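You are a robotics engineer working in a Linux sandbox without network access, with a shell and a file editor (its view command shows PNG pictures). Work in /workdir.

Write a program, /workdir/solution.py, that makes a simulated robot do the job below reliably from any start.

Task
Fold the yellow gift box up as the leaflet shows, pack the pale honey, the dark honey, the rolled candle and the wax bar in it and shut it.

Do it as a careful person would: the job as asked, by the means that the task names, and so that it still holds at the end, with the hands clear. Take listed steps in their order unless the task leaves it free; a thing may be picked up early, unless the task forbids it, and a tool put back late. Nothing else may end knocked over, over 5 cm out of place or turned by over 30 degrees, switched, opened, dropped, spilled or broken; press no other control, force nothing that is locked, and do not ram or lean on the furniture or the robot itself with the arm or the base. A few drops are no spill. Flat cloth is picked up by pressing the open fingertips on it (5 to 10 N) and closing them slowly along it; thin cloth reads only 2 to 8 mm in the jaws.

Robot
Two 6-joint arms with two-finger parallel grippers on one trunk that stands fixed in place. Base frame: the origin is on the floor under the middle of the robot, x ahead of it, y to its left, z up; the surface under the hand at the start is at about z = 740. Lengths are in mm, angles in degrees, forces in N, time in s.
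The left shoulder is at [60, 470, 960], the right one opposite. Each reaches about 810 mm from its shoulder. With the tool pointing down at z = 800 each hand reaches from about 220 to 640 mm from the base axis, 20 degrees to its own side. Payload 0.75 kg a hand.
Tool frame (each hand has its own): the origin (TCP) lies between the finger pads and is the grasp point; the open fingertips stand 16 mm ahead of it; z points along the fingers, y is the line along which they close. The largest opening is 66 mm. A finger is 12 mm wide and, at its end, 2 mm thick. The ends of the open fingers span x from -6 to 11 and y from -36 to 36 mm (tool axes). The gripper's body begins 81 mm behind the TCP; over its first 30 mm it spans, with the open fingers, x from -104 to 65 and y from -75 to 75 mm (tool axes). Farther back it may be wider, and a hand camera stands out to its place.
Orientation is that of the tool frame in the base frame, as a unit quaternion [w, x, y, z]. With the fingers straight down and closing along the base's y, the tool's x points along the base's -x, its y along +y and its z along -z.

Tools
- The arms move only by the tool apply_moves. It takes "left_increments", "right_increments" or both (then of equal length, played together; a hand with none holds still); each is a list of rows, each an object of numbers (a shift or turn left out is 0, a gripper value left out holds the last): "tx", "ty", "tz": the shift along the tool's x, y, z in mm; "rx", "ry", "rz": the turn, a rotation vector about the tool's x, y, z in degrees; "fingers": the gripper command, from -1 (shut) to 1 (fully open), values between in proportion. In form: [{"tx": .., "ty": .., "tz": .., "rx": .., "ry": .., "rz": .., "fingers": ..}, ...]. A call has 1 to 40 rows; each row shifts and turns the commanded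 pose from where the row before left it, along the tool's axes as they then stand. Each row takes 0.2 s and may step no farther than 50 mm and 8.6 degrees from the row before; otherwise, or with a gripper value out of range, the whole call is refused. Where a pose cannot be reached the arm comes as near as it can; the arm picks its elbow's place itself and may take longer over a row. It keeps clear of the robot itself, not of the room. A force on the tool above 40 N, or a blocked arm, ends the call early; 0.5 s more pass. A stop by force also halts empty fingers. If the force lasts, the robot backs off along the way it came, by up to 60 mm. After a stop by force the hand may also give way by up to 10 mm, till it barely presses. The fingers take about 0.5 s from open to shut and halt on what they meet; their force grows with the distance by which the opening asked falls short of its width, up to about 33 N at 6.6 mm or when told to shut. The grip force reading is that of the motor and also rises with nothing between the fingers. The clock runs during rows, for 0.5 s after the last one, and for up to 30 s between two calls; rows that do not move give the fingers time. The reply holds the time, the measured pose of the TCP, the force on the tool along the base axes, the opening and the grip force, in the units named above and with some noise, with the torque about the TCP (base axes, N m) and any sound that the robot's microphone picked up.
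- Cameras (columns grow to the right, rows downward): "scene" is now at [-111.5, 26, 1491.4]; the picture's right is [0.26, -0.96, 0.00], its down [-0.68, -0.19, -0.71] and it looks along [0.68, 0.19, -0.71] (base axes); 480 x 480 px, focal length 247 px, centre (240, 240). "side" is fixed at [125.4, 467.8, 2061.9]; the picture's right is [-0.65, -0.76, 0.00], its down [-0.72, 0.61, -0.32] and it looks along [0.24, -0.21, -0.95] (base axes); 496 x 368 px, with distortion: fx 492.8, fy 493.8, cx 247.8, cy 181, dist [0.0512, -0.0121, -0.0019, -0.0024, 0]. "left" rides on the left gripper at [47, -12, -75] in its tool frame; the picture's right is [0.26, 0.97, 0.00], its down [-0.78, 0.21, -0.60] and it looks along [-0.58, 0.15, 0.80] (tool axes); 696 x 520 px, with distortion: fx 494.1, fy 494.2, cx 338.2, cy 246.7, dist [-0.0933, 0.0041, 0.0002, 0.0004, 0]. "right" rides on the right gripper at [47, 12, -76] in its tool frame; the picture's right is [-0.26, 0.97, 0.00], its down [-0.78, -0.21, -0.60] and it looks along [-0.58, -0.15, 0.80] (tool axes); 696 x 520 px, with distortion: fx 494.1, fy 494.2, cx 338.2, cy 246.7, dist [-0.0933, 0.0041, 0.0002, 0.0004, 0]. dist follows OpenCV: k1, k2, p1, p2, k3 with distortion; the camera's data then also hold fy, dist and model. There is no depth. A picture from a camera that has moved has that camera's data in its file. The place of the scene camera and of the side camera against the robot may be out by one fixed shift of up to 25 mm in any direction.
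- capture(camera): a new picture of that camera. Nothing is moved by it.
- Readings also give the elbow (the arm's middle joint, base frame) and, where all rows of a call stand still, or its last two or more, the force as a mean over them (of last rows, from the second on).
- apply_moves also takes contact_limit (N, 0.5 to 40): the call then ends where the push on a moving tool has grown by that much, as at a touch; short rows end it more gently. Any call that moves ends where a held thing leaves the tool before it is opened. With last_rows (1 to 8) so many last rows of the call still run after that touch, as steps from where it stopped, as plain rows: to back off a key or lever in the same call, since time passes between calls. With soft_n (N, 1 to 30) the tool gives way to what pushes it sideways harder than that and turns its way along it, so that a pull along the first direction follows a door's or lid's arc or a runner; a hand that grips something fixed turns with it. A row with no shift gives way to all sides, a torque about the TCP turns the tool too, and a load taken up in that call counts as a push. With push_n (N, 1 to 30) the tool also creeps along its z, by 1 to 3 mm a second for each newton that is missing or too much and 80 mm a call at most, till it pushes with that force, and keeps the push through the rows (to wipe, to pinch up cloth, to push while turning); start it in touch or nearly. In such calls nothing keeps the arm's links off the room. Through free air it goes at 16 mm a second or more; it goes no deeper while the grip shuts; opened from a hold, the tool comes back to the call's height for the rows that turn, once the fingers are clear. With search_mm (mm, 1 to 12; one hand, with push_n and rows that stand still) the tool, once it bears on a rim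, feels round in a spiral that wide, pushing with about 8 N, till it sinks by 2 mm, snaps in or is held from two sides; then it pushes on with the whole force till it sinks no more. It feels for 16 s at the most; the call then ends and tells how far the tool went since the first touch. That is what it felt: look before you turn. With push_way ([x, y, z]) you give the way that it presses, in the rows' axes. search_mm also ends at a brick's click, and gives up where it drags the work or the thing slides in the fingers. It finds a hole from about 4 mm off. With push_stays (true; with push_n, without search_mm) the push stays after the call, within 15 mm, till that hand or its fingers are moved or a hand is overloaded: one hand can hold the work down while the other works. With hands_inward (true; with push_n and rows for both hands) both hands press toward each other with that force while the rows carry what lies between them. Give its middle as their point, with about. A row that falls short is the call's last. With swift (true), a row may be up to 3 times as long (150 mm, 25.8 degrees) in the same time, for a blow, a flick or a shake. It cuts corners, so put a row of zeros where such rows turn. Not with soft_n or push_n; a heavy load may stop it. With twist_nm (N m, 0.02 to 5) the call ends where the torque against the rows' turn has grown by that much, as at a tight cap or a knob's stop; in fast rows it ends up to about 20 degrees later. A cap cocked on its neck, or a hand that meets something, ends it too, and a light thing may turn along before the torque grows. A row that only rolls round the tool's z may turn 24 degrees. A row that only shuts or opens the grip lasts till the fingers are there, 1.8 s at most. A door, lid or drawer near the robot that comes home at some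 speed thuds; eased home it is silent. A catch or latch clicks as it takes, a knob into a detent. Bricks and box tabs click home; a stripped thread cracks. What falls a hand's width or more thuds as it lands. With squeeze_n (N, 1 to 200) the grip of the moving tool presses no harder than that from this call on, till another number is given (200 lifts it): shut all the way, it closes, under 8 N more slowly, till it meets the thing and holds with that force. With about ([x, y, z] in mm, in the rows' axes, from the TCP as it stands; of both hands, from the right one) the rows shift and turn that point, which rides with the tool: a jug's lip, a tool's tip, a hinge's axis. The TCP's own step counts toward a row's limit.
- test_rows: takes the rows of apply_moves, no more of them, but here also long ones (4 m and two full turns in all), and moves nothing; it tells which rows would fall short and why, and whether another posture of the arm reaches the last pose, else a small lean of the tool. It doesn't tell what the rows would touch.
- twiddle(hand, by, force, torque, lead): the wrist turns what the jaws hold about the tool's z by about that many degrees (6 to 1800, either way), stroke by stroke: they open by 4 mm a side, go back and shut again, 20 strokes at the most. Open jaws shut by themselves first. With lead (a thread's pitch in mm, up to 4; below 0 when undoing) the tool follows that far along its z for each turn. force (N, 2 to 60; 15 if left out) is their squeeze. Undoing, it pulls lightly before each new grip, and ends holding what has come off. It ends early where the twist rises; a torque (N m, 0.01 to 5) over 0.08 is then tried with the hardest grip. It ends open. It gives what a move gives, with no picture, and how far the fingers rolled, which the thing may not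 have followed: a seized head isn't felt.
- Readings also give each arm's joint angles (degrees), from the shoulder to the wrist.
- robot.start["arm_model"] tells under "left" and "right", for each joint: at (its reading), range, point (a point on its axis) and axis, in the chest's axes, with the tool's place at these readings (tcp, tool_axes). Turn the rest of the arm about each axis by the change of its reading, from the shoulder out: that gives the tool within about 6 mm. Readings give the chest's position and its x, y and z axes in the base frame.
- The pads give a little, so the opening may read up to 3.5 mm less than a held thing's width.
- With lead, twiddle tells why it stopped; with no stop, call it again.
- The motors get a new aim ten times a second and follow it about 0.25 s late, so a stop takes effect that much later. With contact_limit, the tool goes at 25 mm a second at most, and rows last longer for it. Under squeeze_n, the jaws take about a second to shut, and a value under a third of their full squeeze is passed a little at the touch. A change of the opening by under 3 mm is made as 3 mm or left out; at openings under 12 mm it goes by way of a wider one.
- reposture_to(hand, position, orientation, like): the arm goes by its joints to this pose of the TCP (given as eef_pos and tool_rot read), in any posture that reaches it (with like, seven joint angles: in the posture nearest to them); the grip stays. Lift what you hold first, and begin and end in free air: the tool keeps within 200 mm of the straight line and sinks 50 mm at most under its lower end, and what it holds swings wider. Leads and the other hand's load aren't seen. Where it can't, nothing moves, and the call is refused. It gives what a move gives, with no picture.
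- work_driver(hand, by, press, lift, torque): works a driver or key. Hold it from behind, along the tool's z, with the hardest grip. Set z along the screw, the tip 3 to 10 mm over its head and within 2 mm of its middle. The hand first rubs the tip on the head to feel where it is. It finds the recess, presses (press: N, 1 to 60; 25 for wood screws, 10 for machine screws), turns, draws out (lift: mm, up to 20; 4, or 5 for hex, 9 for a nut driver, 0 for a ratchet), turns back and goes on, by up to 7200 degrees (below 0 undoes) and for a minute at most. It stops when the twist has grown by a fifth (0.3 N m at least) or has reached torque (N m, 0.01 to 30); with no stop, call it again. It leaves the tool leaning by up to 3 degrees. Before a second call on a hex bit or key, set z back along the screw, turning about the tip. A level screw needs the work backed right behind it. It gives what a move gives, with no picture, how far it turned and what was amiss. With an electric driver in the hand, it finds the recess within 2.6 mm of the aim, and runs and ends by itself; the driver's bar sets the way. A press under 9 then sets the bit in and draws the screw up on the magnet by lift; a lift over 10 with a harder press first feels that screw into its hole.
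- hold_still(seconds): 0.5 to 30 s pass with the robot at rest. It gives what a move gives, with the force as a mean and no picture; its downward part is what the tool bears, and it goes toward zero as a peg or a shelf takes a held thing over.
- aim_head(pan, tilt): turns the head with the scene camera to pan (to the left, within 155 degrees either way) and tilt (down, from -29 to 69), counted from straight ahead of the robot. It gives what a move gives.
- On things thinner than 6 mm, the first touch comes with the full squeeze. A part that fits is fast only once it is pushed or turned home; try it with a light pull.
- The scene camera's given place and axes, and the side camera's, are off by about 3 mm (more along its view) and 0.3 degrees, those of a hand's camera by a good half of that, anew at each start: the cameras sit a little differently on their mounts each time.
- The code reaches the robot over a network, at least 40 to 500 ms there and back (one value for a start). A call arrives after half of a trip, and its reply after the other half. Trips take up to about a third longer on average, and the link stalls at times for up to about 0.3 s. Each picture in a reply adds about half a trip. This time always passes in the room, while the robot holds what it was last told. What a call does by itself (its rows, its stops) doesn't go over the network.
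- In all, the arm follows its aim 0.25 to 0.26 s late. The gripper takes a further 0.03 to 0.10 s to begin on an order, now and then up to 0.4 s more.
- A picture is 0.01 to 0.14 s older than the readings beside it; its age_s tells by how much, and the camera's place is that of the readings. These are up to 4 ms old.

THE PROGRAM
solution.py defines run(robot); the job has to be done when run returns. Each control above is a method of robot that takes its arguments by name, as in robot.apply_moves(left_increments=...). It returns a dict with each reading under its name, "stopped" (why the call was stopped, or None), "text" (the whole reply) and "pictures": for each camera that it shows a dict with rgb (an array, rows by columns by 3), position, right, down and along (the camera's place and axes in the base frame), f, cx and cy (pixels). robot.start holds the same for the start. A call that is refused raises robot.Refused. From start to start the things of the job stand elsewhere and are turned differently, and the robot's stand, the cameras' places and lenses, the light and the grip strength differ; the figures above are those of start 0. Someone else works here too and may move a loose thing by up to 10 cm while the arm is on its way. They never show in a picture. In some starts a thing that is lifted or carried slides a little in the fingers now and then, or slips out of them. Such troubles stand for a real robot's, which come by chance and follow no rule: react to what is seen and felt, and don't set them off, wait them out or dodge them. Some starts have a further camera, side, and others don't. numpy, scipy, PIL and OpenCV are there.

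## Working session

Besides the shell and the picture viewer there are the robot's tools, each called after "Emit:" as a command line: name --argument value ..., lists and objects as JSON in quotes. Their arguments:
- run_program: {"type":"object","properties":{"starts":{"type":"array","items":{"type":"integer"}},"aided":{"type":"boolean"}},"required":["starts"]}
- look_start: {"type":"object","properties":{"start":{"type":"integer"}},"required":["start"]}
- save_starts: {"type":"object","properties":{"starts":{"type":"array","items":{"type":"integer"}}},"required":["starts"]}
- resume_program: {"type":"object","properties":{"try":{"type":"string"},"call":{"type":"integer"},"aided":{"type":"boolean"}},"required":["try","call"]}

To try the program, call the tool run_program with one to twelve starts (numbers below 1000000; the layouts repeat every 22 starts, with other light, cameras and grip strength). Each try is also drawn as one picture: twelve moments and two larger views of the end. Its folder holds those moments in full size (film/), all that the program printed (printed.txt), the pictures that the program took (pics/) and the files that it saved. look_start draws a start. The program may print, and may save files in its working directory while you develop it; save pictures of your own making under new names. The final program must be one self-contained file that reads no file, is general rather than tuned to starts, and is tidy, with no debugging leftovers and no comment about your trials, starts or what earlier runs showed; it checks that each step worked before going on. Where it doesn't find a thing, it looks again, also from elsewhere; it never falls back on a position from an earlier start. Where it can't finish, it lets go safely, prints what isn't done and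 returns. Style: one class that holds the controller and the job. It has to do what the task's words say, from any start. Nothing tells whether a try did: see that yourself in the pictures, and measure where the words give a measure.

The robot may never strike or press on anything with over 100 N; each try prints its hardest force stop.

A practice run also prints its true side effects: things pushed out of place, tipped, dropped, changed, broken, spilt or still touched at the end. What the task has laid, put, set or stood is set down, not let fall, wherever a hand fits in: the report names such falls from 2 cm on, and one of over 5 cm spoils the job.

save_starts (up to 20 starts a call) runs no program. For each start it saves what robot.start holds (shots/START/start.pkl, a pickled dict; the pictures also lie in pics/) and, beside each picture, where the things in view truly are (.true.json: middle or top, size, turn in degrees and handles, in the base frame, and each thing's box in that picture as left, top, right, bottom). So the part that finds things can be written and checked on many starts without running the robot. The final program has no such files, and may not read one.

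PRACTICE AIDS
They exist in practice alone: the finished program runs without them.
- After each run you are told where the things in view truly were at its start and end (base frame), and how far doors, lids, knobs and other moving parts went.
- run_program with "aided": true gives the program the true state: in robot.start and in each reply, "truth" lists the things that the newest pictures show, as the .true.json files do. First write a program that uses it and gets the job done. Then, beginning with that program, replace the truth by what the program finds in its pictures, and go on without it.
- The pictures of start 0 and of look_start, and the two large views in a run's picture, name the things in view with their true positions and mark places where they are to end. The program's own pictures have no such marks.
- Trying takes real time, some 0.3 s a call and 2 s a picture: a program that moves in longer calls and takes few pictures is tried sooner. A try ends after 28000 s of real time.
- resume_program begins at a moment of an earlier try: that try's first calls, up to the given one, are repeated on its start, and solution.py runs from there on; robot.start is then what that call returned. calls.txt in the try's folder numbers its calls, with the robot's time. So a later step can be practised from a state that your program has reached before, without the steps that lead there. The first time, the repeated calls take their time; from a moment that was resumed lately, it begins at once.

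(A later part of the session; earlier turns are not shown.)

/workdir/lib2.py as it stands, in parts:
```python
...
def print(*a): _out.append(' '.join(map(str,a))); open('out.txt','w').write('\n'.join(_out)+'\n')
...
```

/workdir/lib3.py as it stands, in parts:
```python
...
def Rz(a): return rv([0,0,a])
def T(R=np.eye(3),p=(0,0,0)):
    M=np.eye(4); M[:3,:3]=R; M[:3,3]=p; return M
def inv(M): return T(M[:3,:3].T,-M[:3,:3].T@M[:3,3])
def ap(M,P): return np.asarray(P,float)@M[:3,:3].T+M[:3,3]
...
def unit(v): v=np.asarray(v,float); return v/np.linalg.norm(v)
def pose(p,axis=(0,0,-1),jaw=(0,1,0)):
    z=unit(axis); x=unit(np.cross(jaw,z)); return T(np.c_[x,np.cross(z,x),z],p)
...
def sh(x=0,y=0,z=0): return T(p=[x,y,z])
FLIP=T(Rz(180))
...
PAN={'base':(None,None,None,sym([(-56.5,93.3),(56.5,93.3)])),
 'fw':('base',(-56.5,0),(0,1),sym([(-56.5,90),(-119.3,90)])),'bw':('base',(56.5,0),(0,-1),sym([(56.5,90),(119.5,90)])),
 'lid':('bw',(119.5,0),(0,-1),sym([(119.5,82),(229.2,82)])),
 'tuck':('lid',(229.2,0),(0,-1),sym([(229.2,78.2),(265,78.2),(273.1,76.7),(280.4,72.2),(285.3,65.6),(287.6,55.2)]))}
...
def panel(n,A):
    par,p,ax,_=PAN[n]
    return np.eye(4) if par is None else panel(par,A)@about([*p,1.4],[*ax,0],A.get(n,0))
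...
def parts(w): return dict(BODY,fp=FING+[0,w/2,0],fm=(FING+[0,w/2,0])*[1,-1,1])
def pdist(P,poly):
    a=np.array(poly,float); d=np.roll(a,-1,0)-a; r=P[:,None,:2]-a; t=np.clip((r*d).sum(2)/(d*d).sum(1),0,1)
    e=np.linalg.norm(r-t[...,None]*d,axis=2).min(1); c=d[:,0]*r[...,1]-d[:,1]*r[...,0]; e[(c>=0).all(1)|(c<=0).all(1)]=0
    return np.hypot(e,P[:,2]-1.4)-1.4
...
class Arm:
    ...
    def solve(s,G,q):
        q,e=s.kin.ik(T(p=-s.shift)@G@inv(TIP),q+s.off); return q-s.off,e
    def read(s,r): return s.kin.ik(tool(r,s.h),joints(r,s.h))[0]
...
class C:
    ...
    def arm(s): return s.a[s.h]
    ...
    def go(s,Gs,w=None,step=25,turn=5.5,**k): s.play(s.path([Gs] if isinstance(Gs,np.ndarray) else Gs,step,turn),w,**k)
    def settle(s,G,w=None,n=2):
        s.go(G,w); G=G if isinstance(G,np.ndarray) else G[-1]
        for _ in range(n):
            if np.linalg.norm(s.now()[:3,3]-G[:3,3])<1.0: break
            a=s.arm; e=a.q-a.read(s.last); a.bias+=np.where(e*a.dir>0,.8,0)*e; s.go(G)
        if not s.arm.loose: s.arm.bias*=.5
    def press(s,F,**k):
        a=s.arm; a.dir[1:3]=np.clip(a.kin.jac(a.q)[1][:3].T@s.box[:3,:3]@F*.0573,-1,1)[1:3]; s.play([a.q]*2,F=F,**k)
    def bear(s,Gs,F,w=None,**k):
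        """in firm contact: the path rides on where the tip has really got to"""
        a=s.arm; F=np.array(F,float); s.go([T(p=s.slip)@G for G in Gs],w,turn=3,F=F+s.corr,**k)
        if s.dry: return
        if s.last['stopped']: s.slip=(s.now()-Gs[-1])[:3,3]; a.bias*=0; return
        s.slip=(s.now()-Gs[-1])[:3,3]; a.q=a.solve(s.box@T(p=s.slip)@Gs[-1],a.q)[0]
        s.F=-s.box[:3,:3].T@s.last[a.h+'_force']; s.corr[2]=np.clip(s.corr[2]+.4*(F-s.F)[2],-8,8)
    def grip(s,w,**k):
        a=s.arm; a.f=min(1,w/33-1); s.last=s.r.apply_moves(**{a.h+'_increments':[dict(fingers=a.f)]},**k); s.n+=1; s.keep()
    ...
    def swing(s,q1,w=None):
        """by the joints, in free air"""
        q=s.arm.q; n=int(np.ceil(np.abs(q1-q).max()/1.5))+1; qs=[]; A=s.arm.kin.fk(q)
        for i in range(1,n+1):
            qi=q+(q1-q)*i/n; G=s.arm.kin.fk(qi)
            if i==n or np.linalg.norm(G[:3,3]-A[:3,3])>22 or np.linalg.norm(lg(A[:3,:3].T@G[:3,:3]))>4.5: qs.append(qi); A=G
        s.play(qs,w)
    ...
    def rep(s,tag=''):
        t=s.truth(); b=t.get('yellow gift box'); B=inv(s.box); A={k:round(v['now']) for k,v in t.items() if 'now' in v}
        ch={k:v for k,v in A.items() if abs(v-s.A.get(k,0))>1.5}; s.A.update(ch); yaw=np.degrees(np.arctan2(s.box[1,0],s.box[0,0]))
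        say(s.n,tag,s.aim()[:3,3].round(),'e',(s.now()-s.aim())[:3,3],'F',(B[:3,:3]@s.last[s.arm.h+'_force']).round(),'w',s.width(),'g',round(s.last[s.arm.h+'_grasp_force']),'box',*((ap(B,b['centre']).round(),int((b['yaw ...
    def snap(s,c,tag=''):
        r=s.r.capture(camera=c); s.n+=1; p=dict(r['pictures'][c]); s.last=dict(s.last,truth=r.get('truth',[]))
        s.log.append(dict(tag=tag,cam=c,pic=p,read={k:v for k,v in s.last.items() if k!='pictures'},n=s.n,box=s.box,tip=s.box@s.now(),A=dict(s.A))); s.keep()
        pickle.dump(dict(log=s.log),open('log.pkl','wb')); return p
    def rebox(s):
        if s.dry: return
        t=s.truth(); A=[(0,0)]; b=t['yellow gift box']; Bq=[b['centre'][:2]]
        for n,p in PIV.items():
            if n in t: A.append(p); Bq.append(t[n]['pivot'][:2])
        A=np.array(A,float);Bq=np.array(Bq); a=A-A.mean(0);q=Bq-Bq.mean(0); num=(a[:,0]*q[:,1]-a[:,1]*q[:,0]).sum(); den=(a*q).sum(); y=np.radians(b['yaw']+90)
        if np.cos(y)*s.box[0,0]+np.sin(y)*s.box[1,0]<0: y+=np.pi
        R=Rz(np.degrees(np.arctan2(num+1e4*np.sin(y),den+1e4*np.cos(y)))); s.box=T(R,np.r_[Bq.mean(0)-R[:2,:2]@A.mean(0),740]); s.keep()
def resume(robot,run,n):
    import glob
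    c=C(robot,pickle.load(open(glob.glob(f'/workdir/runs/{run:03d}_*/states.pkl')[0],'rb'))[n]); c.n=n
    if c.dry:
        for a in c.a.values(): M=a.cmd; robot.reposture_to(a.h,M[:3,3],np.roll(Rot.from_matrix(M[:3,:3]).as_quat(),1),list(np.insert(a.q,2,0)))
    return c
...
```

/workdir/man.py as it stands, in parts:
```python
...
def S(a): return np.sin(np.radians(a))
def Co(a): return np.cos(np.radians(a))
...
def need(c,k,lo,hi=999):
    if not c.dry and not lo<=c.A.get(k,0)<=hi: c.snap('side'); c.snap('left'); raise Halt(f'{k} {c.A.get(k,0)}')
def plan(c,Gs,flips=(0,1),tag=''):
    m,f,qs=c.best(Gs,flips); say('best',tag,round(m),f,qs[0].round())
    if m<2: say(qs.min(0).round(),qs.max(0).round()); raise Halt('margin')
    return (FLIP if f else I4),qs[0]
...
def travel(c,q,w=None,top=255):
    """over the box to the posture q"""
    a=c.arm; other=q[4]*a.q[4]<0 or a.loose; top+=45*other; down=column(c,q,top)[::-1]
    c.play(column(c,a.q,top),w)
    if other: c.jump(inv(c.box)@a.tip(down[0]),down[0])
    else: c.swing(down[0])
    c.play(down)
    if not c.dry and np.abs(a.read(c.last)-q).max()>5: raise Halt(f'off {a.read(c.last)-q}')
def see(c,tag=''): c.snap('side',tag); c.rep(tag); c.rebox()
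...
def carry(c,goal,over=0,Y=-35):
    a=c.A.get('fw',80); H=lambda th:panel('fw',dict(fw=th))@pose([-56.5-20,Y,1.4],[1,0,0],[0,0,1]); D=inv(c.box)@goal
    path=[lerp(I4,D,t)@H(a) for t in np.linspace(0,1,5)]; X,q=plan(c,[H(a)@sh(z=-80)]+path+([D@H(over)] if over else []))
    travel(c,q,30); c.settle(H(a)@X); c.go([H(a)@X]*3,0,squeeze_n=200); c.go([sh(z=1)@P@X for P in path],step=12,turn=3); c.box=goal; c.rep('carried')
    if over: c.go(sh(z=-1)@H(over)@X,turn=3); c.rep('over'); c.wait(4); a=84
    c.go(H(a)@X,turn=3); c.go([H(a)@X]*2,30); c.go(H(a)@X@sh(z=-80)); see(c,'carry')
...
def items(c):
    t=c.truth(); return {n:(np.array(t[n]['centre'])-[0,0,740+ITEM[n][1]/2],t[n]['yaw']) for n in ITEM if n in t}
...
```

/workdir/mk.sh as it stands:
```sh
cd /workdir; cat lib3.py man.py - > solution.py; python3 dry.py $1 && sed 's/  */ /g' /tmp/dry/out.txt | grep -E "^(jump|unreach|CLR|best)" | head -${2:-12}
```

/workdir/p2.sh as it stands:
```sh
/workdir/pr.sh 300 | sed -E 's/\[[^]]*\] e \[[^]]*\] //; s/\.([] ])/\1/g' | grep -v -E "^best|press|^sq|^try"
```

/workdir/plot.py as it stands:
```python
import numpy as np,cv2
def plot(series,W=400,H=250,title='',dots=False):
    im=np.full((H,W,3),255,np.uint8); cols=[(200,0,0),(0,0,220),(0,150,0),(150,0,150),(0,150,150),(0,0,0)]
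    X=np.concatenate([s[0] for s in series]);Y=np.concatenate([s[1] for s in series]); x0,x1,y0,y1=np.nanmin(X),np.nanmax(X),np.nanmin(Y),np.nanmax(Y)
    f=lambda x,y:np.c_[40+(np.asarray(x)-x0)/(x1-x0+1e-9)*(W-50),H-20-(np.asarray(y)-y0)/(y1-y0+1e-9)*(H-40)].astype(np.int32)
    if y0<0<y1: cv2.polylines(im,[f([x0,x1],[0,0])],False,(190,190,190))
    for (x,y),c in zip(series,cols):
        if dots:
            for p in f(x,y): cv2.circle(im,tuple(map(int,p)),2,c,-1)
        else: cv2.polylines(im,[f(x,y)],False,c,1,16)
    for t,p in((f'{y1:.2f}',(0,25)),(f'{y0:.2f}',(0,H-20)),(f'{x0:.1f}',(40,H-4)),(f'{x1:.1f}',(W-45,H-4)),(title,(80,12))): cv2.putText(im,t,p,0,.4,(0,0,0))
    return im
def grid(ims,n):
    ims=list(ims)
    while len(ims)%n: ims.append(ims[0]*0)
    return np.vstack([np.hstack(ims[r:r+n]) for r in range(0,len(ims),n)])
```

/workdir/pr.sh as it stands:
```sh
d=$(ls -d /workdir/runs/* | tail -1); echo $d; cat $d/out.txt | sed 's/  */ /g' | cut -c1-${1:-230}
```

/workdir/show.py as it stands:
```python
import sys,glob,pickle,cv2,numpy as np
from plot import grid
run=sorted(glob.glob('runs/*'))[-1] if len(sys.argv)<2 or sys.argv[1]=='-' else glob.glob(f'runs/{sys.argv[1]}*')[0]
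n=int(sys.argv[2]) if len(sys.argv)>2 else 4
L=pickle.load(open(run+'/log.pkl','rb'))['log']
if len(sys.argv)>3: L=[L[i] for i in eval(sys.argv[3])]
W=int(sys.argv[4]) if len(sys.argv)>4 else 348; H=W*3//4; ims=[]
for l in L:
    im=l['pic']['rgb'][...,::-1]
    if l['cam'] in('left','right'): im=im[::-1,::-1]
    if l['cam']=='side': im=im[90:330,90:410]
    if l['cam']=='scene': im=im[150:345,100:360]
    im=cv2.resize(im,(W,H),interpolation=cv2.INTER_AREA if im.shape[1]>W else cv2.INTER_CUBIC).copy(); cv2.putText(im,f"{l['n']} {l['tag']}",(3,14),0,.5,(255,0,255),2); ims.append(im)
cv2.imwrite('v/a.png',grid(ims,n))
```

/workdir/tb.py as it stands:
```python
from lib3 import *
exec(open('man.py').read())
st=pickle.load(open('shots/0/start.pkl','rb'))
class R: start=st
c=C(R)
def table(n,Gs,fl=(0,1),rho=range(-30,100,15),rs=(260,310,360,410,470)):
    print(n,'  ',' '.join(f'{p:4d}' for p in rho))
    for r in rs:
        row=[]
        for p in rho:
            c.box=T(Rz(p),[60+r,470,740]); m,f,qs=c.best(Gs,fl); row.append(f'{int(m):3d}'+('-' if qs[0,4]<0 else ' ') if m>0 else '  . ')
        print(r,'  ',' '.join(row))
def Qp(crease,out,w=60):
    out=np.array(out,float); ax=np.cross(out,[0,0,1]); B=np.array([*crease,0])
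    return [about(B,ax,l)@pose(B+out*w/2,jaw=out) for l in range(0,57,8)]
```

View /workdir/v/a.png

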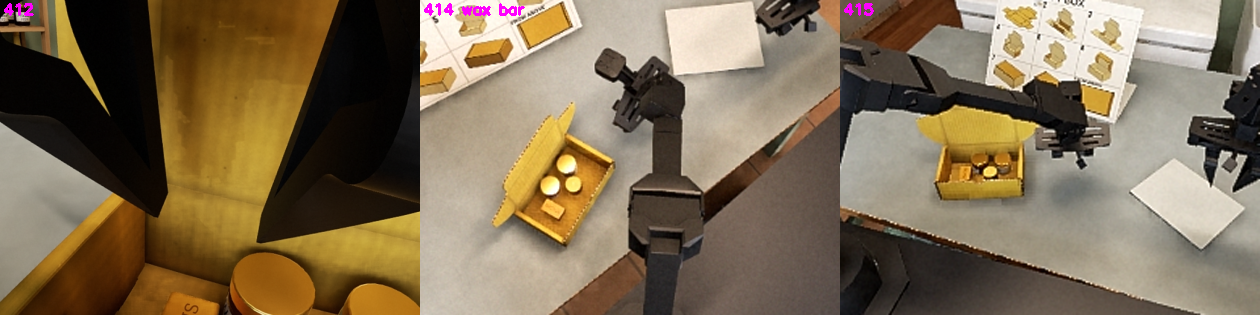

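```bash
cd /workdir && cat >> man.py <<'E'
def wingpose(s,e,h=42,deep=13,lean=15,lid=0):
    n='llw' if s>0 else 'rlw'; return panel(n,{'bw':89.3,'lid':lid,n:e})@pose([223.6-.355*h-deep,s*(82+h),1.4],[-Co(lean),-s*S(lean),0],[0,0,-s])
E
python3 - <<'E'
import os; os.chdir('/workdir')
from tb import *
A=dict(fw=89,bw=89.3,**{k+n:90 for k in 'lr' for n in('fe','be','ow','wt','iw')})
def pen(G,n,A):
    o={}
    for k,P in parts(2.8).items():
        P=ap(inv(panel(n,A))@G,P); Q=P.copy(); Q[:,2]=1.4; m=pdist(Q,PAN[n][3])<-1.3
        if m.any() and P[m,2].min()<3.8: o[k]=round(P[m,2].min()-2.8)
    return o
for h,deep,lean in[(44,10,0),(44,10,10),(44,10,20),(44,10,30),(42,13,15),(46,10,15),(44,25,60),(44,30,90)]:
    for e in(150,157):
        G=wingpose(1,e,h,deep,lean); print(h,deep,lean,e,pen(G,'lid',A),pen(G,'tuck',A),pen(G,'tuck',dict(A,tuck=-15)),'R',pen(wingpose(-1,e,h,deep,lean),'tuck',dict(A,tuck=-15)))
E
```

```text
44 10 0 150 {} {'cam': -2, 'fm': -14} {'fm': -4} R {'fp': -4}
44 10 0 157 {'fm': -2} {'cam': -10, 'fm': -18} {'fm': -7} R {'fp': -7}
44 10 10 150 {} {'fm': -8} {} R {}
44 10 10 157 {'fm': 1} {'cam': -5, 'fm': -13} {'fm': -2} R {'fp': -2}
44 10 20 150 {} {'rail': -26, 'fm': -2} {'rail': -6} R {'rail': -6}
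44 10 20 157 {} {'rail': -39, 'cam': 0, 'fm': -8} {'rail': -13} R {'rail': -13}
44 10 30 150 {} {'rail': -23} {'rail': -6} R {'rail': -6}
44 10 30 157 {} {'rail': -37, 'fm': -2} {'rail': -19} R {'rail': -19}
42 13 15 150 {} {'rail': -28, 'fm': -6} {'rail': -8} R {'rail': -8}
42 13 15 157 {'fm': 0} {'rail': -40, 'cam': -3, 'fm': -11} {'rail': -6, 'fm': -1} R {'rail': -6, 'fp': -1}
46 10 15 150 {} {'rail': -23, 'fm': -4} {'rail': -1} R {'rail': -1}
46 10 15 157 {} {'rail': -37, 'cam': -2, 'fm': -9} {'fm': 1} R {'fp': 1}
44 25 60 150 {'rail': -1} {'rail': -10} {'rail': -2} R {'rail': -2}
44 25 60 157 {'rail': -20} {'rail': -26} {'rail': -19} R {'rail': -19}
44 30 90 150 {} {} {} R {}
44 30 90 157 {'rail': -15} {} {} R {}
```

```bash
cd /workdir && cat >> man.py <<'E'
def wing(c,s,to=160,**k):
    H=lambda e:wingpose(s,e,**k); X,q=plan(c,[sh(z=90)@H(0)]+[H(e) for e in range(0,to+1,10)],(0,),'wing')
    travel(c,q,30); c.settle(H(0)); c.grip(0,squeeze_n=200); c.snap('scene'); c.rep('grip')
    for a,b in((0,100),(100,140),(140,to)): c.go([H(e) for e in np.linspace(a,b,int((b-a)/5)+1)[1:]]); c.rep(b)
    c.snap('scene'); c.go([H(e) for e in np.linspace(to,90,12)]); c.rep('back'); c.grip(20); c.go(sh(z=100)@H(90)); c.snap('scene'); c.rep(); c.rebox()
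E
./mk.sh <<'E'
def job(robot):
    c=resume(robot,84,415); wing(c,-1,h=45,deep=11,lean=8); wing(c,1,h=45,deep=11,lean=8)
E
```

```text
dry ok 31
best wing 31 0 [ 25. 30. 60. -5. 94. 135.]
best wing 49 0 [-12. 3. 101. 8. 75. -84.]
```

Emit:
resume_program --try "084_start0" --call 416 --aided true

```text
start 0: the program ran to its end; ended at 1017 s after 30 calls; force stops 0; side effects: none; picture: runs/085_start0/film.png
truly, at the start (base frame, mm): yellow gift box middle [401.0, 294.0, 741.0], turned -104.0 degrees; pale honey middle [479.0, -148.0, 767.0], turned 146.0 degrees; yellow gift box inside top [405.0, 293.0, 743.0], turned -104.0 degrees; dark honey middle [413.0, -103.0, 767.0], turned 146.0 degrees; rolled candle middle [536.0, -65.0, 765.0], turned 146.0 degrees; wax bar middle [469.0, -20.0, 758.0], turned -124.0 degrees; yellow gift box right outer wall middle [370.0, 173.0, 741.0], turned to -0.0 degrees (shut 90.0, open 0.0); yellow gift box right front ear middle [288.0, 204.0, 741.0], turned to -0.0 degrees (shut 90.0, open 0.0); honey gift fittings board middle [474.0, -84.0, 744.0], turned 146.0 degrees; yellow gift box right wall top middle [361.0, 139.0, 741.0], turned to 0.0 degrees (shut 90.0, open 0.0); yellow gift box front wall middle [316.0, 316.0, 741.0], turned to 0.0 degrees (shut 90.0, open 0.0); yellow gift box right back ear middle [456.0, 161.0, 741.0], turned to 0.0 degrees (shut 90.0, open 0.0); yellow gift box right inner wall middle [353.0, 106.0, 741.0], turned to 0.0 degrees (shut 90.0, open 0.0); yellow gift box back wall middle [486.0, 272.0, 741.0], turned to -0.0 degrees (shut 90.0, open 0.0); yellow gift box left front ear middle [345.0, 427.0, 741.0], turned to -0.0 degrees (shut 90.0, open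 0.0); yellow gift box left outer wall middle [432.0, 415.0, 741.0], turned to -0.0 degrees (shut 90.0, open 0.0)
truly, at the end (base frame, mm): yellow gift box middle [496.0, 389.0, 741.0], turned -71.0 degrees; pale honey middle [535.0, 357.0, 762.0], turned -98.0 degrees; yellow gift box inside top [500.0, 391.0, 743.0], turned -71.0 degrees; dark honey middle [522.0, 410.0, 762.0], turned -135.0 degrees; rolled candle middle [494.0, 370.0, 760.0], turned -83.0 degrees; wax bar middle [486.0, 433.0, 753.0], turned 20.0 degrees; yellow gift box tuck flap middle [553.0, 409.0, 942.0], turned to 1.0 degrees (shut 90.0, open 0.0); yellow gift box left lid wing middle [501.0, 490.0, 860.0], turned to 62.3 degrees (shut 90.0, open 0.0); yellow gift box lid middle [551.0, 408.0, 859.0], turned to -1.2 degrees (shut 90.0, open 0.0); yellow gift box left wall top middle [466.0, 475.0, 805.0], turned to 80.3 degrees (shut 90.0, open 0.0); yellow gift box left inner wall middle [468.0, 471.0, 775.0], turned to 98.9 degrees (shut 90.0, open 0.0); yellow gift box left outer wall middle [465.0, 478.0, 773.0], turned to 89.6 degrees (shut 90.0, open 0.0); yellow gift box right lid wing middle [562.0, 314.0, 860.0], turned to 61.6 degrees (shut 90.0, open 0.0); yellow gift box back wall middle [549.0, 408.0, 773.0], turned to 89.7 degrees (shut 90.0, open 0.0); yellow gift box front wall middle [442.0, 371.0, 773.0], turned to 89.5 degrees (shut 90.0, open 0.0); honey gift fittings board middle [474.0, -84.0, 744.0], turned 146.0 degrees
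truly, parts that move: yellow gift box right outer wall turns from 90 (shut) to 0 (open) degrees: -0 at the start, -0 to 89.6 on the way, 89.6 at the end; yellow gift box right front ear turns from 90 (shut) to 0 (open) degrees: -0 at the start, -0 to -0 on the way, -0 at the end; yellow gift box right wall top turns from 90 (shut) to 0 (open) degrees: 0 at the start, 0 to 85.6 on the way, 85.6 at the end; yellow gift box front wall turns from 90 (shut) to 0 (open) degrees: 0 at the start, 0 to 89.5 on the way, 89.5 at the end; yellow gift box right back ear turns from 90 (shut) to 0 (open) degrees: 0 at the start, 0 to 0 on the way, 0 at the end; yellow gift box right inner wall turns from 90 (shut) to 0 (open) degrees: 0 at the start, 0 to 93.8 on the way, 93.7 at the end; yellow gift box back wall turns from 90 (shut) to 0 (open) degrees: -0 at the start, -0 to 89.7 on the way, 89.7 at the end; yellow gift box left front ear turns from 90 (shut) to 0 (open) degrees: -0 at the start, -0 to -0 on the way, -0 at the end
```

```bash
cd /workdir && ./p2.sh; python3 show.py - 3 "[1,4,5]" 420
```

```text
/workdir/runs/085_start0
423 grip F [ 5 -6 0] w 1.8 g 33 box [-0 -0 1] 0 0 
424 100 F [ 5 -6 1] w 1.8 g 33 box [19 10 2] -11 0 rlw=87 bw=90
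425 140 F [-5 2 2] w 1.8 g 33 box [22 11 2] -13 0 rlw=126
426 160 F [-7 3 2] w 1.8 g 33 box [48 17 2] -27 0 rlw=131 tuck=-4
428 back F [-4 5 1] w 1.8 g 33 box [47 18 2] -27 0 rlw=62 tuck=-1
431 F [ 1 -1 -4] w 19.8 g 0 box [47 18 1] -27 0 
437 grip F [-0 1 4] w 1.8 g 32 box [-0 -0 2] 0 0 
438 100 F [ 7 2 -1] w 1.8 g 33 box [ 9 -5 1] 5 0 llw=94
439 140 F [-9 -0 -1] w 1.8 g 33 box [ 27 -14 2] 17 1 llw=122
440 160 F [-10 0 1] w 1.8 g 32 box [ 47 -19 2] 28 0 llw=131 tuck=-5
442 back F [-8 -2 -0] w 1.8 g 33 box [ 47 -19 2] 28 0 llw=62 tuck=1
445 F [ 2 0 -4] w 19.8 g 0 box [ 47 -19 1] 28 0 
```

View /workdir/v/a.png

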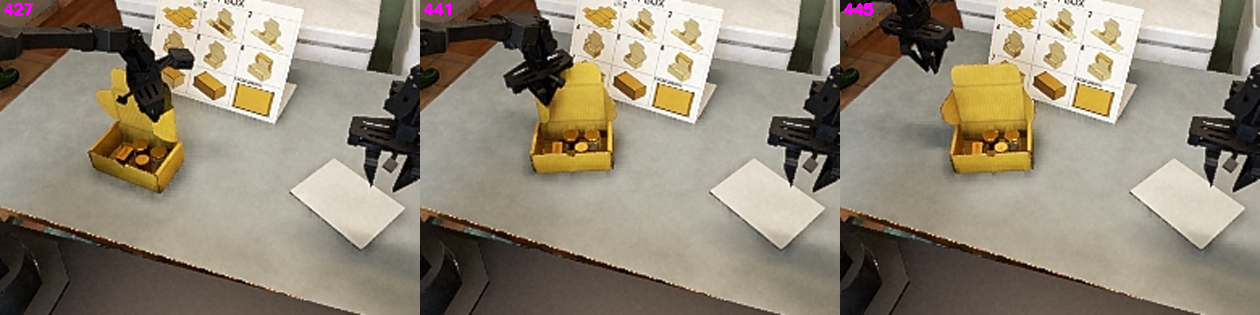

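```bash
cd /workdir && python3 - <<'E'
s=open('man.py').read()
i=s.index('def wing(')
s=s[:i]+'''def wing(c,s,to=160,N=9,**k):
    H=lambda e:wingpose(s,e,**k); X,q=plan(c,[sh(z=90)@H(0)]+[H(e) for e in range(0,to+1,10)],(0,),'wing'); F=[0,0,-N]
    travel(c,q,30); c.settle(H(0)); c.grip(0,squeeze_n=200); c.snap('scene'); c.press(F); c.slip=np.zeros(3); c.corr=np.zeros(3); c.rep('grip'); E=[0,40,80,110,135,148,to]
    for a,b in zip(E,E[1:]): c.bear([H(e) for e in np.linspace(a,b,int((b-a)/3)+1)[1:]],F); c.rep(b)
    c.snap('scene'); c.bear([H(e) for e in np.linspace(to,100,12)],F); c.rep('back'); c.grip(30); c.go(sh(z=100)@H(95)); c.snap('scene'); c.rep(); c.rebox()
'''
open('man.py','w').write(s)
E
./mk.sh <<'E'
def job(robot):
    c=resume(robot,84,415); wing(c,-1,h=46,deep=11,lean=12); wing(c,1,h=46,deep=11,lean=25)
E
```

```text
dry ok 39
best wing 26 0 [ 26. 33. 56. -8. 98. 136.]
best wing 27 0 [-22. 3. 104. 26. 75. -99.]
```

Emit:
resume_program --try "084_start0" --call 416 --aided true

```text
start 0: the program ran to its end; ended at 1002 s after 20 calls; force stops 0; side effects: none; picture: runs/086_start0/film.png
truly, at the start (base frame, mm): yellow gift box middle [401.0, 294.0, 741.0], turned -104.0 degrees; pale honey middle [479.0, -148.0, 767.0], turned 146.0 degrees; yellow gift box inside top [405.0, 293.0, 743.0], turned -104.0 degrees; dark honey middle [413.0, -103.0, 767.0], turned 146.0 degrees; rolled candle middle [536.0, -65.0, 765.0], turned 146.0 degrees; wax bar middle [469.0, -20.0, 758.0], turned -124.0 degrees; yellow gift box right outer wall middle [370.0, 173.0, 741.0], turned to -0.0 degrees (shut 90.0, open 0.0); yellow gift box right front ear middle [288.0, 204.0, 741.0], turned to -0.0 degrees (shut 90.0, open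 0.0); honey gift fittings board middle [474.0, -84.0, 744.0], turned 146.0 degrees; yellow gift box right wall top middle [361.0, 139.0, 741.0], turned to 0.0 degrees (shut 90.0, open 0.0); yellow gift box front wall middle [316.0, 316.0, 741.0], turned to 0.0 degrees (shut 90.0, open 0.0); yellow gift box right back ear middle [456.0, 161.0, 741.0], turned to 0.0 degrees (shut 90.0, open 0.0); yellow gift box right inner wall middle [353.0, 106.0, 741.0], turned to 0.0 degrees (shut 90.0, open 0.0); yellow gift box back wall middle [486.0, 272.0, 741.0], turned to -0.0 degrees (shut 90.0, open 0.0); yellow gift box left front ear middle [345.0, 427.0, 741.0], turned to -0.0 degrees (shut 90.0, open 0.0); yellow gift box left outer wall middle [432.0, 415.0, 741.0], turned to -0.0 degrees (shut 90.0, open 0.0)
truly, at the end (base frame, mm): yellow gift box middle [604.0, 328.0, 741.0], turned 158.0 degrees; pale honey middle [554.0, 320.0, 762.0], turned 132.0 degrees; yellow gift box inside top [603.0, 324.0, 743.0], turned 158.0 degrees; dark honey middle [603.0, 297.0, 762.0], turned 95.0 degrees; rolled candle middle [590.0, 342.0, 760.0], turned 146.0 degrees; wax bar middle [643.0, 308.0, 753.0], turned -111.0 degrees; yellow gift box right lid wing middle [484.0, 309.0, 860.0], turned to -12.1 degrees (shut 90.0, open 0.0); yellow gift box tuck flap middle [582.0, 274.0, 942.0], turned to 0.0 degrees (shut 90.0, open 0.0); yellow gift box lid middle [583.0, 275.0, 859.0], turned to -1.5 degrees (shut 90.0, open 0.0); yellow gift box right wall top middle [520.0, 361.0, 805.0], turned to 85.6 degrees (shut 90.0, open 0.0); yellow gift box right outer wall middle [517.0, 363.0, 773.0], turned to 89.6 degrees (shut 90.0, open 0.0); yellow gift box right inner wall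 middle [524.0, 360.0, 774.0], turned to 93.7 degrees (shut 90.0, open 0.0); yellow gift box back wall middle [583.0, 276.0, 773.0], turned to 90.4 degrees (shut 90.0, open 0.0); honey gift fittings board middle [474.0, -84.0, 744.0], turned 146.0 degrees; yellow gift box left lid wing middle [681.0, 236.0, 860.0], turned to 0.4 degrees (shut 90.0, open 0.0); yellow gift box front wall middle [625.0, 381.0, 773.0], turned to 89.5 degrees (shut 90.0, open 0.0)
truly, parts that move: yellow gift box right outer wall turns from 90 (shut) to 0 (open) degrees: -0 at the start, -0 to 89.6 on the way, 89.6 at the end; yellow gift box right front ear turns from 90 (shut) to 0 (open) degrees: -0 at the start, -0 to -0 on the way, -0 at the end; yellow gift box right wall top turns from 90 (shut) to 0 (open) degrees: 0 at the start, 0 to 85.6 on the way, 85.6 at the end; yellow gift box front wall turns from 90 (shut) to 0 (open) degrees: 0 at the start, 0 to 89.5 on the way, 89.5 at the end; yellow gift box right back ear turns from 90 (shut) to 0 (open) degrees: 0 at the start, 0 to 0 on the way, 0 at the end; yellow gift box right inner wall turns from 90 (shut) to 0 (open) degrees: 0 at the start, 0 to 93.7 on the way, 93.7 at the end; yellow gift box back wall turns from 90 (shut) to 0 (open) degrees: -0 at the start, -0 to 90.6 on the way, 90.4 at the end; yellow gift box left front ear turns from 90 (shut) to 0 (open) degrees: -0 at the start, -0 to -0 on the way, -0 at the end
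```

```bash
cd /workdir && ./pr.sh 150; python3 show.py - 3 "[1,4,5]" 420
```

```text
/workdir/runs/086_start0
best wing 26 0 [ 26. 33. 56. -8. 98. 136.]
424 grip [ 58. -128. 141.] e [-0.3 -1.2 -0.1] F [-6. 6. 1.] w 1.8 g 32 box [-0. -0. 2.] 0 0 
425 40 [ 31. -120. 141.] e [ 0. -0. -0.] F [ 6. -6. 12.] w 1.8 g 33 box [45. 15. 2.] -25 0 rlw=14 bw=90
426 80 [ 18. -96. 141.] e [-0. 0. -0.] F [ 5. -7. 10.] w 1.8 g 34 box [108. 2. 3.] -59 1 rlw=20 lid=2
427 110 [ 22. -76. 140.] e [-0. 0. 0.] F [ 3. -4. 8.] w 1.8 g 33 box [146. -33. 3.] -85 1 rlw=23
428 135 [ 34. -62. 140.] e [ 0. -0. -0.] F [-3. 1. 2.] w 2.0 g 33 box [163. -74. 3.] 70 1 
429 148 [ 42. -58. 141.] e [0. 0. 0.] F [-5. 1. 5.] w 1.8 g 33 box [165. -95. 2.] 58 0 rlw=26
430 160 [ 50. -55. 140.] e [0. 0. 0.] F [-7. 4. 8.] w 2.0 g 33 box [ 163. -113. 2.] 49 0 rlw=28
432 back [ 20. -92. 141.] e [-0. 0. -0.] F [-7. 6. 10.] w 1.8 g 34 box [ 163. -112. 1.] 49 0 rlw=-30 lid=0
435 [ 12. -78. 242.] e [ 1.7 -2. -0.5] F [ 1. -1. -4.] w 29.9 g 0 box [ 163. -113. 1.] 49 0 rlw=-12 lid=-2
best wing -32 0 [ 21. 64. 11. 179. -132. 1.]
[ 9. 36. 11. 179. -132. 1.] [ 21. 70. 71. 205. -52. 150.]
HALT marginTraceback (most recent call last):
  File "/workdir/show.py", line 6, in <module>
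    if len(sys.argv)>3: L=[L[i] for i in eval(sys.argv[3])]
                           ~^^^
IndexError: list index out of range
```

```bash
cd /workdir && python3 - <<'E'
s=open('man.py').read()
i=s.index('def wing(')
s=s[:i]+'''def wing(c,s,to=158,**k):
    H=lambda e:wingpose(s,e,**k); X,q=plan(c,[sh(z=90)@H(0)]+[H(e) for e in range(0,to+1,10)],(0,),'wing')
    travel(c,q,30); c.settle(H(0)); c.grip(0,squeeze_n=200); c.snap('scene'); c.rep('grip'); E=[0,120,145,to]
    for a,b in zip(E,E[1:]): c.go([H(e) for e in np.linspace(a,b,int((b-a)/5)+1)[1:]]); c.rep(b)
    c.snap('scene'); c.go([H(e) for e in np.linspace(to,95,12)]); c.rep('back'); c.grip(20); c.go(sh(z=100)@H(95)); c.snap('scene'); c.rep(); c.rebox()
def anchor(c,lean=60,N=14):
    c.h='R'; p=np.array([0,-87,68.]); u=ap(inv(c.box),c.arm.kin.o)-p; u[2]=0; u=unit(u); G=pose(p,-u*S(lean)-[0,0,Co(lean)],[0,0,1])
    if G[0,0]<0: G=G@FLIP
    X,q=plan(c,[G,sh(z=60)@G],(0,),'anchor'); c.grip(0,squeeze_n=200); c.swing(c.arm.solve(c.box@sh(z=60)@G@sh(z=-40),q)[0]); c.settle(sh(z=6)@G); c.go(G,step=2); c.press([0,0,-N]); c.rep('anchor'); c.h='L'
'''
open('man.py','w').write(s)
E
./mk.sh <<'E'
def job(robot):
    c=resume(robot,84,415); carry(c,T(Rz(3),[400,265,740]),Y=0); anchor(c); wing(c,-1,h=45,deep=11,lean=8); wing(c,1,h=45,deep=11,lean=8)
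E
```

```text
dry ok 11
best 33 0 [ 21. 5. 126. -1. 47. -48.]
best anchor 0 0 [ 63. 59. 61. -83. -1. -10.]
```

```bash
cd /workdir && python3 - <<'E'
s=open('man.py').read()
s=s.replace("""u=unit(u); G=pose(p,-u*S(lean)-[0,0,Co(lean)],[0,0,1])
""","""u=unit(u)
    for lean in range(44,75,2):
        G=pose(p,-u*S(lean)-[0,0,Co(lean)],[0,0,1])
        if c.arm.solve(c.box@G,c.arm.q)[0][2]>27: break
""")
open('man.py','w').write(s)
E
./mk.sh <<'E'
def job(robot):
    c=resume(robot,84,415); carry(c,T(Rz(3),[400,275,740]),Y=0); anchor(c); wing(c,-1,h=45,deep=11,lean=8); wing(c,1,h=45,deep=11,lean=8)
E
```

```text
dry ok 50
best 33 0 [ 21. 5. 126. -1. 47. -48.]
best anchor 3 0 [ 63. 67. 35. -2. 33. -91.]
best wing 25 0 [ 41. 38. 47. -5. 99. 134.]
best wing 49 0 [ 6. 7. 95. 8. 76. -82.]
```

Emit:
resume_program --try "084_start0" --call 416 --aided true

```text
start 0: the program ran to its end; ended at 1056 s after 48 calls; force stops 0; side effects: none; picture: runs/087_start0/film.png
truly, at the start (base frame, mm): yellow gift box middle [401.0, 294.0, 741.0], turned -104.0 degrees; pale honey middle [479.0, -148.0, 767.0], turned 146.0 degrees; yellow gift box inside top [405.0, 293.0, 743.0], turned -104.0 degrees; dark honey middle [413.0, -103.0, 767.0], turned 146.0 degrees; rolled candle middle [536.0, -65.0, 765.0], turned 146.0 degrees; wax bar middle [469.0, -20.0, 758.0], turned -124.0 degrees; yellow gift box right outer wall middle [370.0, 173.0, 741.0], turned to -0.0 degrees (shut 90.0, open 0.0); yellow gift box right front ear middle [288.0, 204.0, 741.0], turned to -0.0 degrees (shut 90.0, open 0.0); honey gift fittings board middle [474.0, -84.0, 744.0], turned 146.0 degrees; yellow gift box right wall top middle [361.0, 139.0, 741.0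], turned to 0.0 degrees (shut 90.0, open 0.0); yellow gift box front wall middle [316.0, 316.0, 741.0], turned to 0.0 degrees (shut 90.0, open 0.0); yellow gift box right back ear middle [456.0, 161.0, 741.0], turned to 0.0 degrees (shut 90.0, open 0.0); yellow gift box right inner wall middle [353.0, 106.0, 741.0], turned to 0.0 degrees (shut 90.0, open 0.0); yellow gift box back wall middle [486.0, 272.0, 741.0], turned to -0.0 degrees (shut 90.0, open 0.0); yellow gift box left front ear middle [345.0, 427.0, 741.0], turned to -0.0 degrees (shut 90.0, open 0.0); yellow gift box left outer wall middle [432.0, 415.0, 741.0], turned to -0.0 degrees (shut 90.0, open 0.0)
truly, at the end (base frame, mm): yellow gift box middle [503.0, 249.0, 741.0], turned -96.0 degrees; pale honey middle [526.0, 205.0, 762.0], turned -122.0 degrees; yellow gift box inside top [507.0, 249.0, 743.0], turned -96.0 degrees; dark honey middle [537.0, 261.0, 762.0], turned -159.0 degrees; rolled candle middle [493.0, 237.0, 760.0], turned -109.0 degrees; wax bar middle [512.0, 298.0, 753.0], turned -5.0 degrees; yellow gift box right front ear middle [462.0, 163.0, 772.0], turned to 89.5 degrees (shut 90.0, open 0.0); yellow gift box front wall middle [446.0, 255.0, 773.0], turned to 89.5 degrees (shut 90.0, open 0.0); yellow gift box right inner wall middle [494.0, 163.0, 774.0], turned to 93.6 degrees (shut 90.0, open 0.0); yellow gift box right outer wall middle [493.0, 156.0, 773.0], turned to 89.6 degrees (shut 90.0, open 0.0); yellow gift box right wall top middle [494.0, 159.0, 805.0], turned to 85.7 degrees (shut 90.0, open 0.0); yellow gift box tuck flap middle [562.0, 243.0, 942.0], turned to -1.4 degrees (shut 90.0, open 0.0); yellow gift box left lid wing middle [548.0, 336.0, 860.0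], turned to 66.0 degrees (shut 90.0, open 0.0); yellow gift box right lid wing middle [531.0, 152.0, 860.0], turned to 59.5 degrees (shut 90.0, open 0.0); yellow gift box back wall middle [559.0, 244.0, 773.0], turned to 89.8 degrees (shut 90.0, open 0.0); yellow gift box lid middle [560.0, 243.0, 859.0], turned to -0.8 degrees (shut 90.0, open 0.0)
truly, parts that move: yellow gift box right outer wall turns from 90 (shut) to 0 (open) degrees: -0 at the start, -0 to 89.6 on the way, 89.6 at the end; yellow gift box right front ear turns from 90 (shut) to 0 (open) degrees: -0 at the start, -0 to 89.5 on the way, 89.5 at the end; yellow gift box right wall top turns from 90 (shut) to 0 (open) degrees: 0 at the start, 0 to 85.7 on the way, 85.7 at the end; yellow gift box front wall turns from 90 (shut) to 0 (open) degrees: 0 at the start, 0 to 89.5 on the way, 89.5 at the end; yellow gift box right back ear turns from 90 (shut) to 0 (open) degrees: 0 at the start, 0 to 0 on the way, 0 at the end; yellow gift box right inner wall turns from 90 (shut) to 0 (open) degrees: 0 at the start, 0 to 93.7 on the way, 93.6 at the end; yellow gift box back wall turns from 90 (shut) to 0 (open) degrees: -0 at the start, -0 to 89.8 on the way, 89.8 at the end; yellow gift box left front ear turns from 90 (shut) to 0 (open) degrees: -0 at the start, -0 to -0 on the way, -0 at the end
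```

```bash
cd /workdir && ./pr.sh 150; python3 show.py - 3 "[2,5,6]" 420
```

```text
/workdir/runs/087_start0
best 33 0 [ 21. 5. 126. -1. 47. -48.]
422 carried [-57. 0. 22.] e [-0.7 0.4 -1.6] F [-5. 4. 1.] w 1.8 g 33 box [-1. 1. 2.] 1 0 
426 carry [-58. 0. 101.] e [ 1.1 -0.2 -1.1] F [ 0. -0. -6.] w 29.9 g 0 box [ 1. -0. 1.] 0 0 
best anchor 3 0 [ 63. 67. 35. -2. 33. -91.]
433 anchor [ 0. -87. 68.] e [ 2.1 -8.2 -45.4] F [2. 3. 2.] w 0.0 g 25 box [ 3. 11. 1.] 0 0 bw=90
best wing 25 0 [ 41. 38. 47. -5. 100. 134.]
441 grip [ 58. -127. 142.] e [ 0.4 -1.1 2.7] F [-1. 2. 0.] w 1.8 g 34 box [ 3. 10. 2.] 0 0 
442 120 [ 19. -60. 142.] e [ 1. -0.1 2. ] F [ 6. -5. 1.] w 2.0 g 33 box [61. 17. 2.] -29 0 rlw=84
443 145 [ 32. -45. 142.] e [-0.1 0.5 1.1] F [-7. 5. 0.] w 2.0 g 33 box [69. 12. 2.] -34 0 rlw=104
444 158 [ 41. -40. 142.] e [1.2 0.7 1.3] F [-8. 5. 2.] w 2.0 g 33 box [73. 10. 2.] -37 0 rlw=115
446 back [ 13. -78. 142.] e [ 0.1 -2.2 0.2] F [-7. 5. 1.] w 1.8 g 33 box [75. 13. 1.] -37 0 rlw=60
449 [ 13. -78. 242.] e [ 0.7 -0.2 0.8] F [ 0. -1. -4.] w 19.8 g 0 box [75. 13. 1.] -37 0 
best wing 14 0 [ 9. 48. 29. 7. 106. -113.]
455 grip [ 58. 127. 142.] e [-0.3 -0.6 -0.4] F [-2. -0. 3.] w 1.8 g 33 box [ 1. -0. 1.] 0 0 
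456 120 [ 19. 60. 142.] e [-0.3 0.6 -0.2] F [-10. -2. -0.] w 1.8 g 33 box [ 41. -17. 1.] 25 0 llw=94
457 145 [ 32. 45. 142.] e [-0.5 1.2 -0.1] F [-10. -1. -0.] w 1.8 g 33 box [ 41. -17. 1.] 25 0 llw=119
458 158 [ 41. 40. 142.] e [ 0.4 -0.7 0. ] F [-11. -2. -0.] w 1.8 g 33 box [ 46. -20. 2.] 27 0 llw=130 tuck=-4
460 back [ 13. 78. 142.] e [-0.1 0.2 -0.1] F [-9. -3. -1.] w 1.8 g 33 box [ 47. -18. 1.] 28 0 llw=66 tuck=-1
463 [ 13. 78. 242.] e [0.1 2.2 1. ] F [ 1. -0. -4.] w 19.8 g 0 box [ 47. -18. 1.] 28 0 
```

View /workdir/v/a.png

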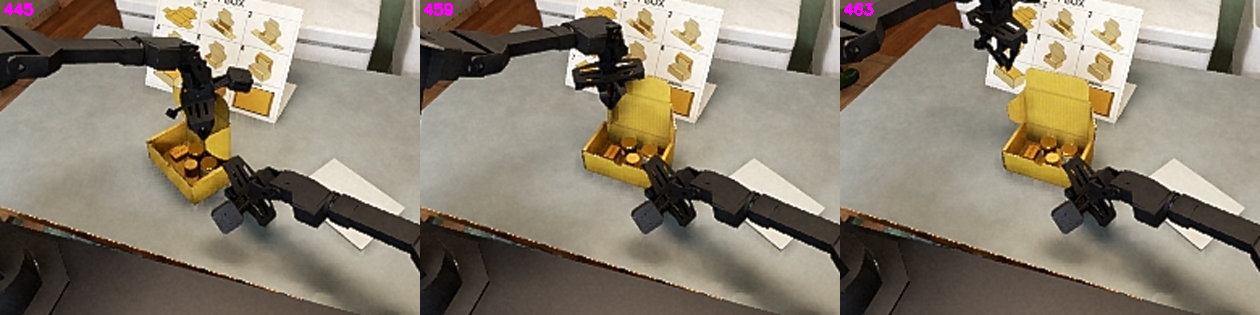

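```bash
cd /workdir && python3 - <<'E'
s=open('man.py').read()
s=s.replace("for lean in range(44,75,2):","for lean in range(66,40,-2):").replace("if c.arm.solve(c.box@G,c.arm.q)[0][2]>27: break","q=c.arm.solve(c.box@G,np.zeros(6))[0]\n        if 180-lean-q[1]-q[2]>12: break").replace("N=14):\n    c.h='R'; p=np.array([0,-87,68.])","N=10):\n    c.h='R'; p=np.array([0,-77,67.])").replace("(0,),'anchor'); c.grip","(0,),f'anchor {lean}'); c.grip")
open('man.py','w').write(s)
E
./mk.sh <<'E'
def job(robot):
    c=resume(robot,87,426); anchor(c); wing(c,-1,h=45,deep=11,lean=8); need(c,'rlw',75); wing(c,1,h=45,deep=11,lean=8)
E
```

```text
dry ok 39
best anchor 54 6 0 [ 64. 64. 46. -3. 15. -90.]
best wing 25 0 [ 41. 38. 47. -5. 100. 134.]
best wing 49 0 [ 6. 8. 95. 8. 76. -82.]
```

Emit:
resume_program --try "087_start0" --call 427 --aided true

```text
start 0: the program ran to its end; ended at 1026 s after 25 calls; force stops 0; side effects: gift right roll is still touched; picture: runs/088_start0/film.png
truly, at the start (base frame, mm): yellow gift box middle [401.0, 294.0, 741.0], turned -104.0 degrees; pale honey middle [479.0, -148.0, 767.0], turned 146.0 degrees; yellow gift box inside top [405.0, 293.0, 743.0], turned -104.0 degrees; dark honey middle [413.0, -103.0, 767.0], turned 146.0 degrees; rolled candle middle [536.0, -65.0, 765.0], turned 146.0 degrees; wax bar middle [469.0, -20.0, 758.0], turned -124.0 degrees; yellow gift box right outer wall middle [370.0, 173.0, 741.0], turned to -0.0 degrees (shut 90.0, open 0.0); yellow gift box right front ear middle [288.0, 204.0, 741.0], turned to -0.0 degrees (shut 90.0, open 0.0); honey gift fittings board middle [474.0, -84.0, 744.0], turned 146.0 degrees; yellow gift box right wall top middle [361.0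, 139.0, 741.0], turned to 0.0 degrees (shut 90.0, open 0.0); yellow gift box front wall middle [316.0, 316.0, 741.0], turned to 0.0 degrees (shut 90.0, open 0.0); yellow gift box right back ear middle [456.0, 161.0, 741.0], turned to 0.0 degrees (shut 90.0, open 0.0); yellow gift box right inner wall middle [353.0, 106.0, 741.0], turned to 0.0 degrees (shut 90.0, open 0.0); yellow gift box back wall middle [486.0, 272.0, 741.0], turned to -0.0 degrees (shut 90.0, open 0.0); yellow gift box left front ear middle [345.0, 427.0, 741.0], turned to -0.0 degrees (shut 90.0, open 0.0); yellow gift box left outer wall middle [432.0, 415.0, 741.0], turned to -0.0 degrees (shut 90.0, open 0.0)
truly, at the end (base frame, mm): yellow gift box middle [410.0, 287.0, 742.0], turned -89.0 degrees; pale honey middle [437.0, 243.0, 763.0], turned -115.0 degrees; yellow gift box inside top [414.0, 287.0, 743.0], turned -89.0 degrees; dark honey middle [439.0, 298.0, 763.0], turned -153.0 degrees; rolled candle middle [403.0, 269.0, 760.0], turned -102.0 degrees; wax bar middle [413.0, 331.0, 753.0], turned 1.0 degrees; yellow gift box right wall top middle [411.0, 197.0, 804.0], turned to 95.0 degrees (shut 90.0, open 0.0); yellow gift box right outer wall middle [411.0, 193.0, 773.0], turned to 89.6 degrees (shut 90.0, open 0.0); yellow gift box right inner wall middle [411.0, 200.0, 773.0], turned to 85.3 degrees (shut 90.0, open 0.0); yellow gift box right lid wing middle [450.0, 196.0, 861.0], turned to 66.6 degrees (shut 90.0, open 0.0); yellow gift box front wall middle [353.0, 286.0, 773.0], turned to 89.4 degrees (shut 90.0, open 0.0); yellow gift box tuck flap middle [474.0, 287.0, 942.0], turned to 0.0 degrees (shut 90.0, open 0.0); yellow gift box back wall middle [467.0, 288.0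, 773.0], turned to 88.6 degrees (shut 90.0, open 0.0); yellow gift box lid middle [470.0, 287.0, 860.0], turned to -1.0 degrees (shut 90.0, open 0.0); yellow gift box left wall top middle [409.0, 377.0, 806.0], turned to 80.3 degrees (shut 90.0, open 0.0); yellow gift box left inner wall middle [409.0, 373.0, 775.0], turned to 98.9 degrees (shut 90.0, open 0.0)
truly, parts that move: yellow gift box right outer wall turns from 90 (shut) to 0 (open) degrees: -0 at the start, -0 to 90.4 on the way, 89.6 at the end; yellow gift box right front ear turns from 90 (shut) to 0 (open) degrees: -0 at the start, -0 to -0 on the way, -0 at the end; yellow gift box right wall top turns from 90 (shut) to 0 (open) degrees: 0 at the start, 0 to 95 on the way, 95 at the end; yellow gift box front wall turns from 90 (shut) to 0 (open) degrees: 0 at the start, 0 to 89.5 on the way, 89.4 at the end; yellow gift box right back ear turns from 90 (shut) to 0 (open) degrees: 0 at the start, 0 to 0 on the way, 0 at the end; yellow gift box right inner wall turns from 90 (shut) to 0 (open) degrees: 0 at the start, 0 to 93.7 on the way, 85.3 at the end; yellow gift box back wall turns from 90 (shut) to 0 (open) degrees: -0 at the start, -0 to 89.5 on the way, 88.6 at the end; yellow gift box left front ear turns from 90 (shut) to 0 (open) degrees: -0 at the start, -0 to -0 on the way, -0 at the end
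```

```bash
cd /workdir && ./pr.sh 150; python3 show.py - 3 "[1,-2,-1]" 420
```

```text
/workdir/runs/088_start0
best anchor 54 6 0 [ 64. 64. 46. -3. 15. -90.]
433 anchor [ 0. -77. 67.] e [ 5.3 7.3 -2.2] F [-11. -18. 24.] w 0.0 g 25 box [ 6. 11. 1.] 0 0 rwt=94 riw=86
best wing 25 0 [ 41. 38. 47. -5. 100. 134.]
441 grip [ 58. -127. 142.] e [-0.2 -1.3 1.6] F [-1. 2. -0.] w 2.0 g 32 box [ 6. 11. 1.] 0 0 rlw=4 bw=90 lid=2
442 120 [ 19. -60. 142.] e [-1.1 -2.8 5.4] F [ 1. -4. 4.] w 2.5 g 33 box [ 6. 11. 1.] 0 0 rlw=97 lid=-2 bw=86
443 145 [ 32. -45. 142.] e [-3.5 -2.1 6.7] F [-14. 7. 10.] w 3.1 g 33 box [ 6. 11. 2.] 0 0 rlw=112
444 158 [ 41. -40. 142.] e [-0.5 0.1 8.5] F [-12. 8. 12.] w 3.2 g 33 box [ 9. 12. 4.] -1 1 rlw=124 lid=-6
446 back [ 13. -78. 142.] e [ 1.3 -2.3 3.6] F [-7. 6. 4.] w 2.0 g 33 box [10. 12. 2.] -1 0 rlw=80 lid=-1
449 [ 13. -78. 242.] e [ 0.6 -0.6 0.5] F [-0. -1. -4.] w 20.0 g 0 box [10. 12. 2.] -1 0 rlw=67 bw=88
HALT rlw 67
```

```bash
cd /workdir && sed -i "s/c.rep('anchor'); c.h='L'/c.rep('anchor'); c.h='L'; see(c)/" man.py && ./mk.sh <<'E'
def job(robot):
    c=resume(robot,88,433); see(c); wing(c,-1,h=45,deep=11,lean=8); need(c,'rlw',75); wing(c,1,h=45,deep=11,lean=8)
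E
```

```text
dry ok 33
best wing 25 0 [ 41. 38. 47. -5. 100. 134.]
best wing 49 0 [ 6. 8. 95. 8. 76. -82.]
```

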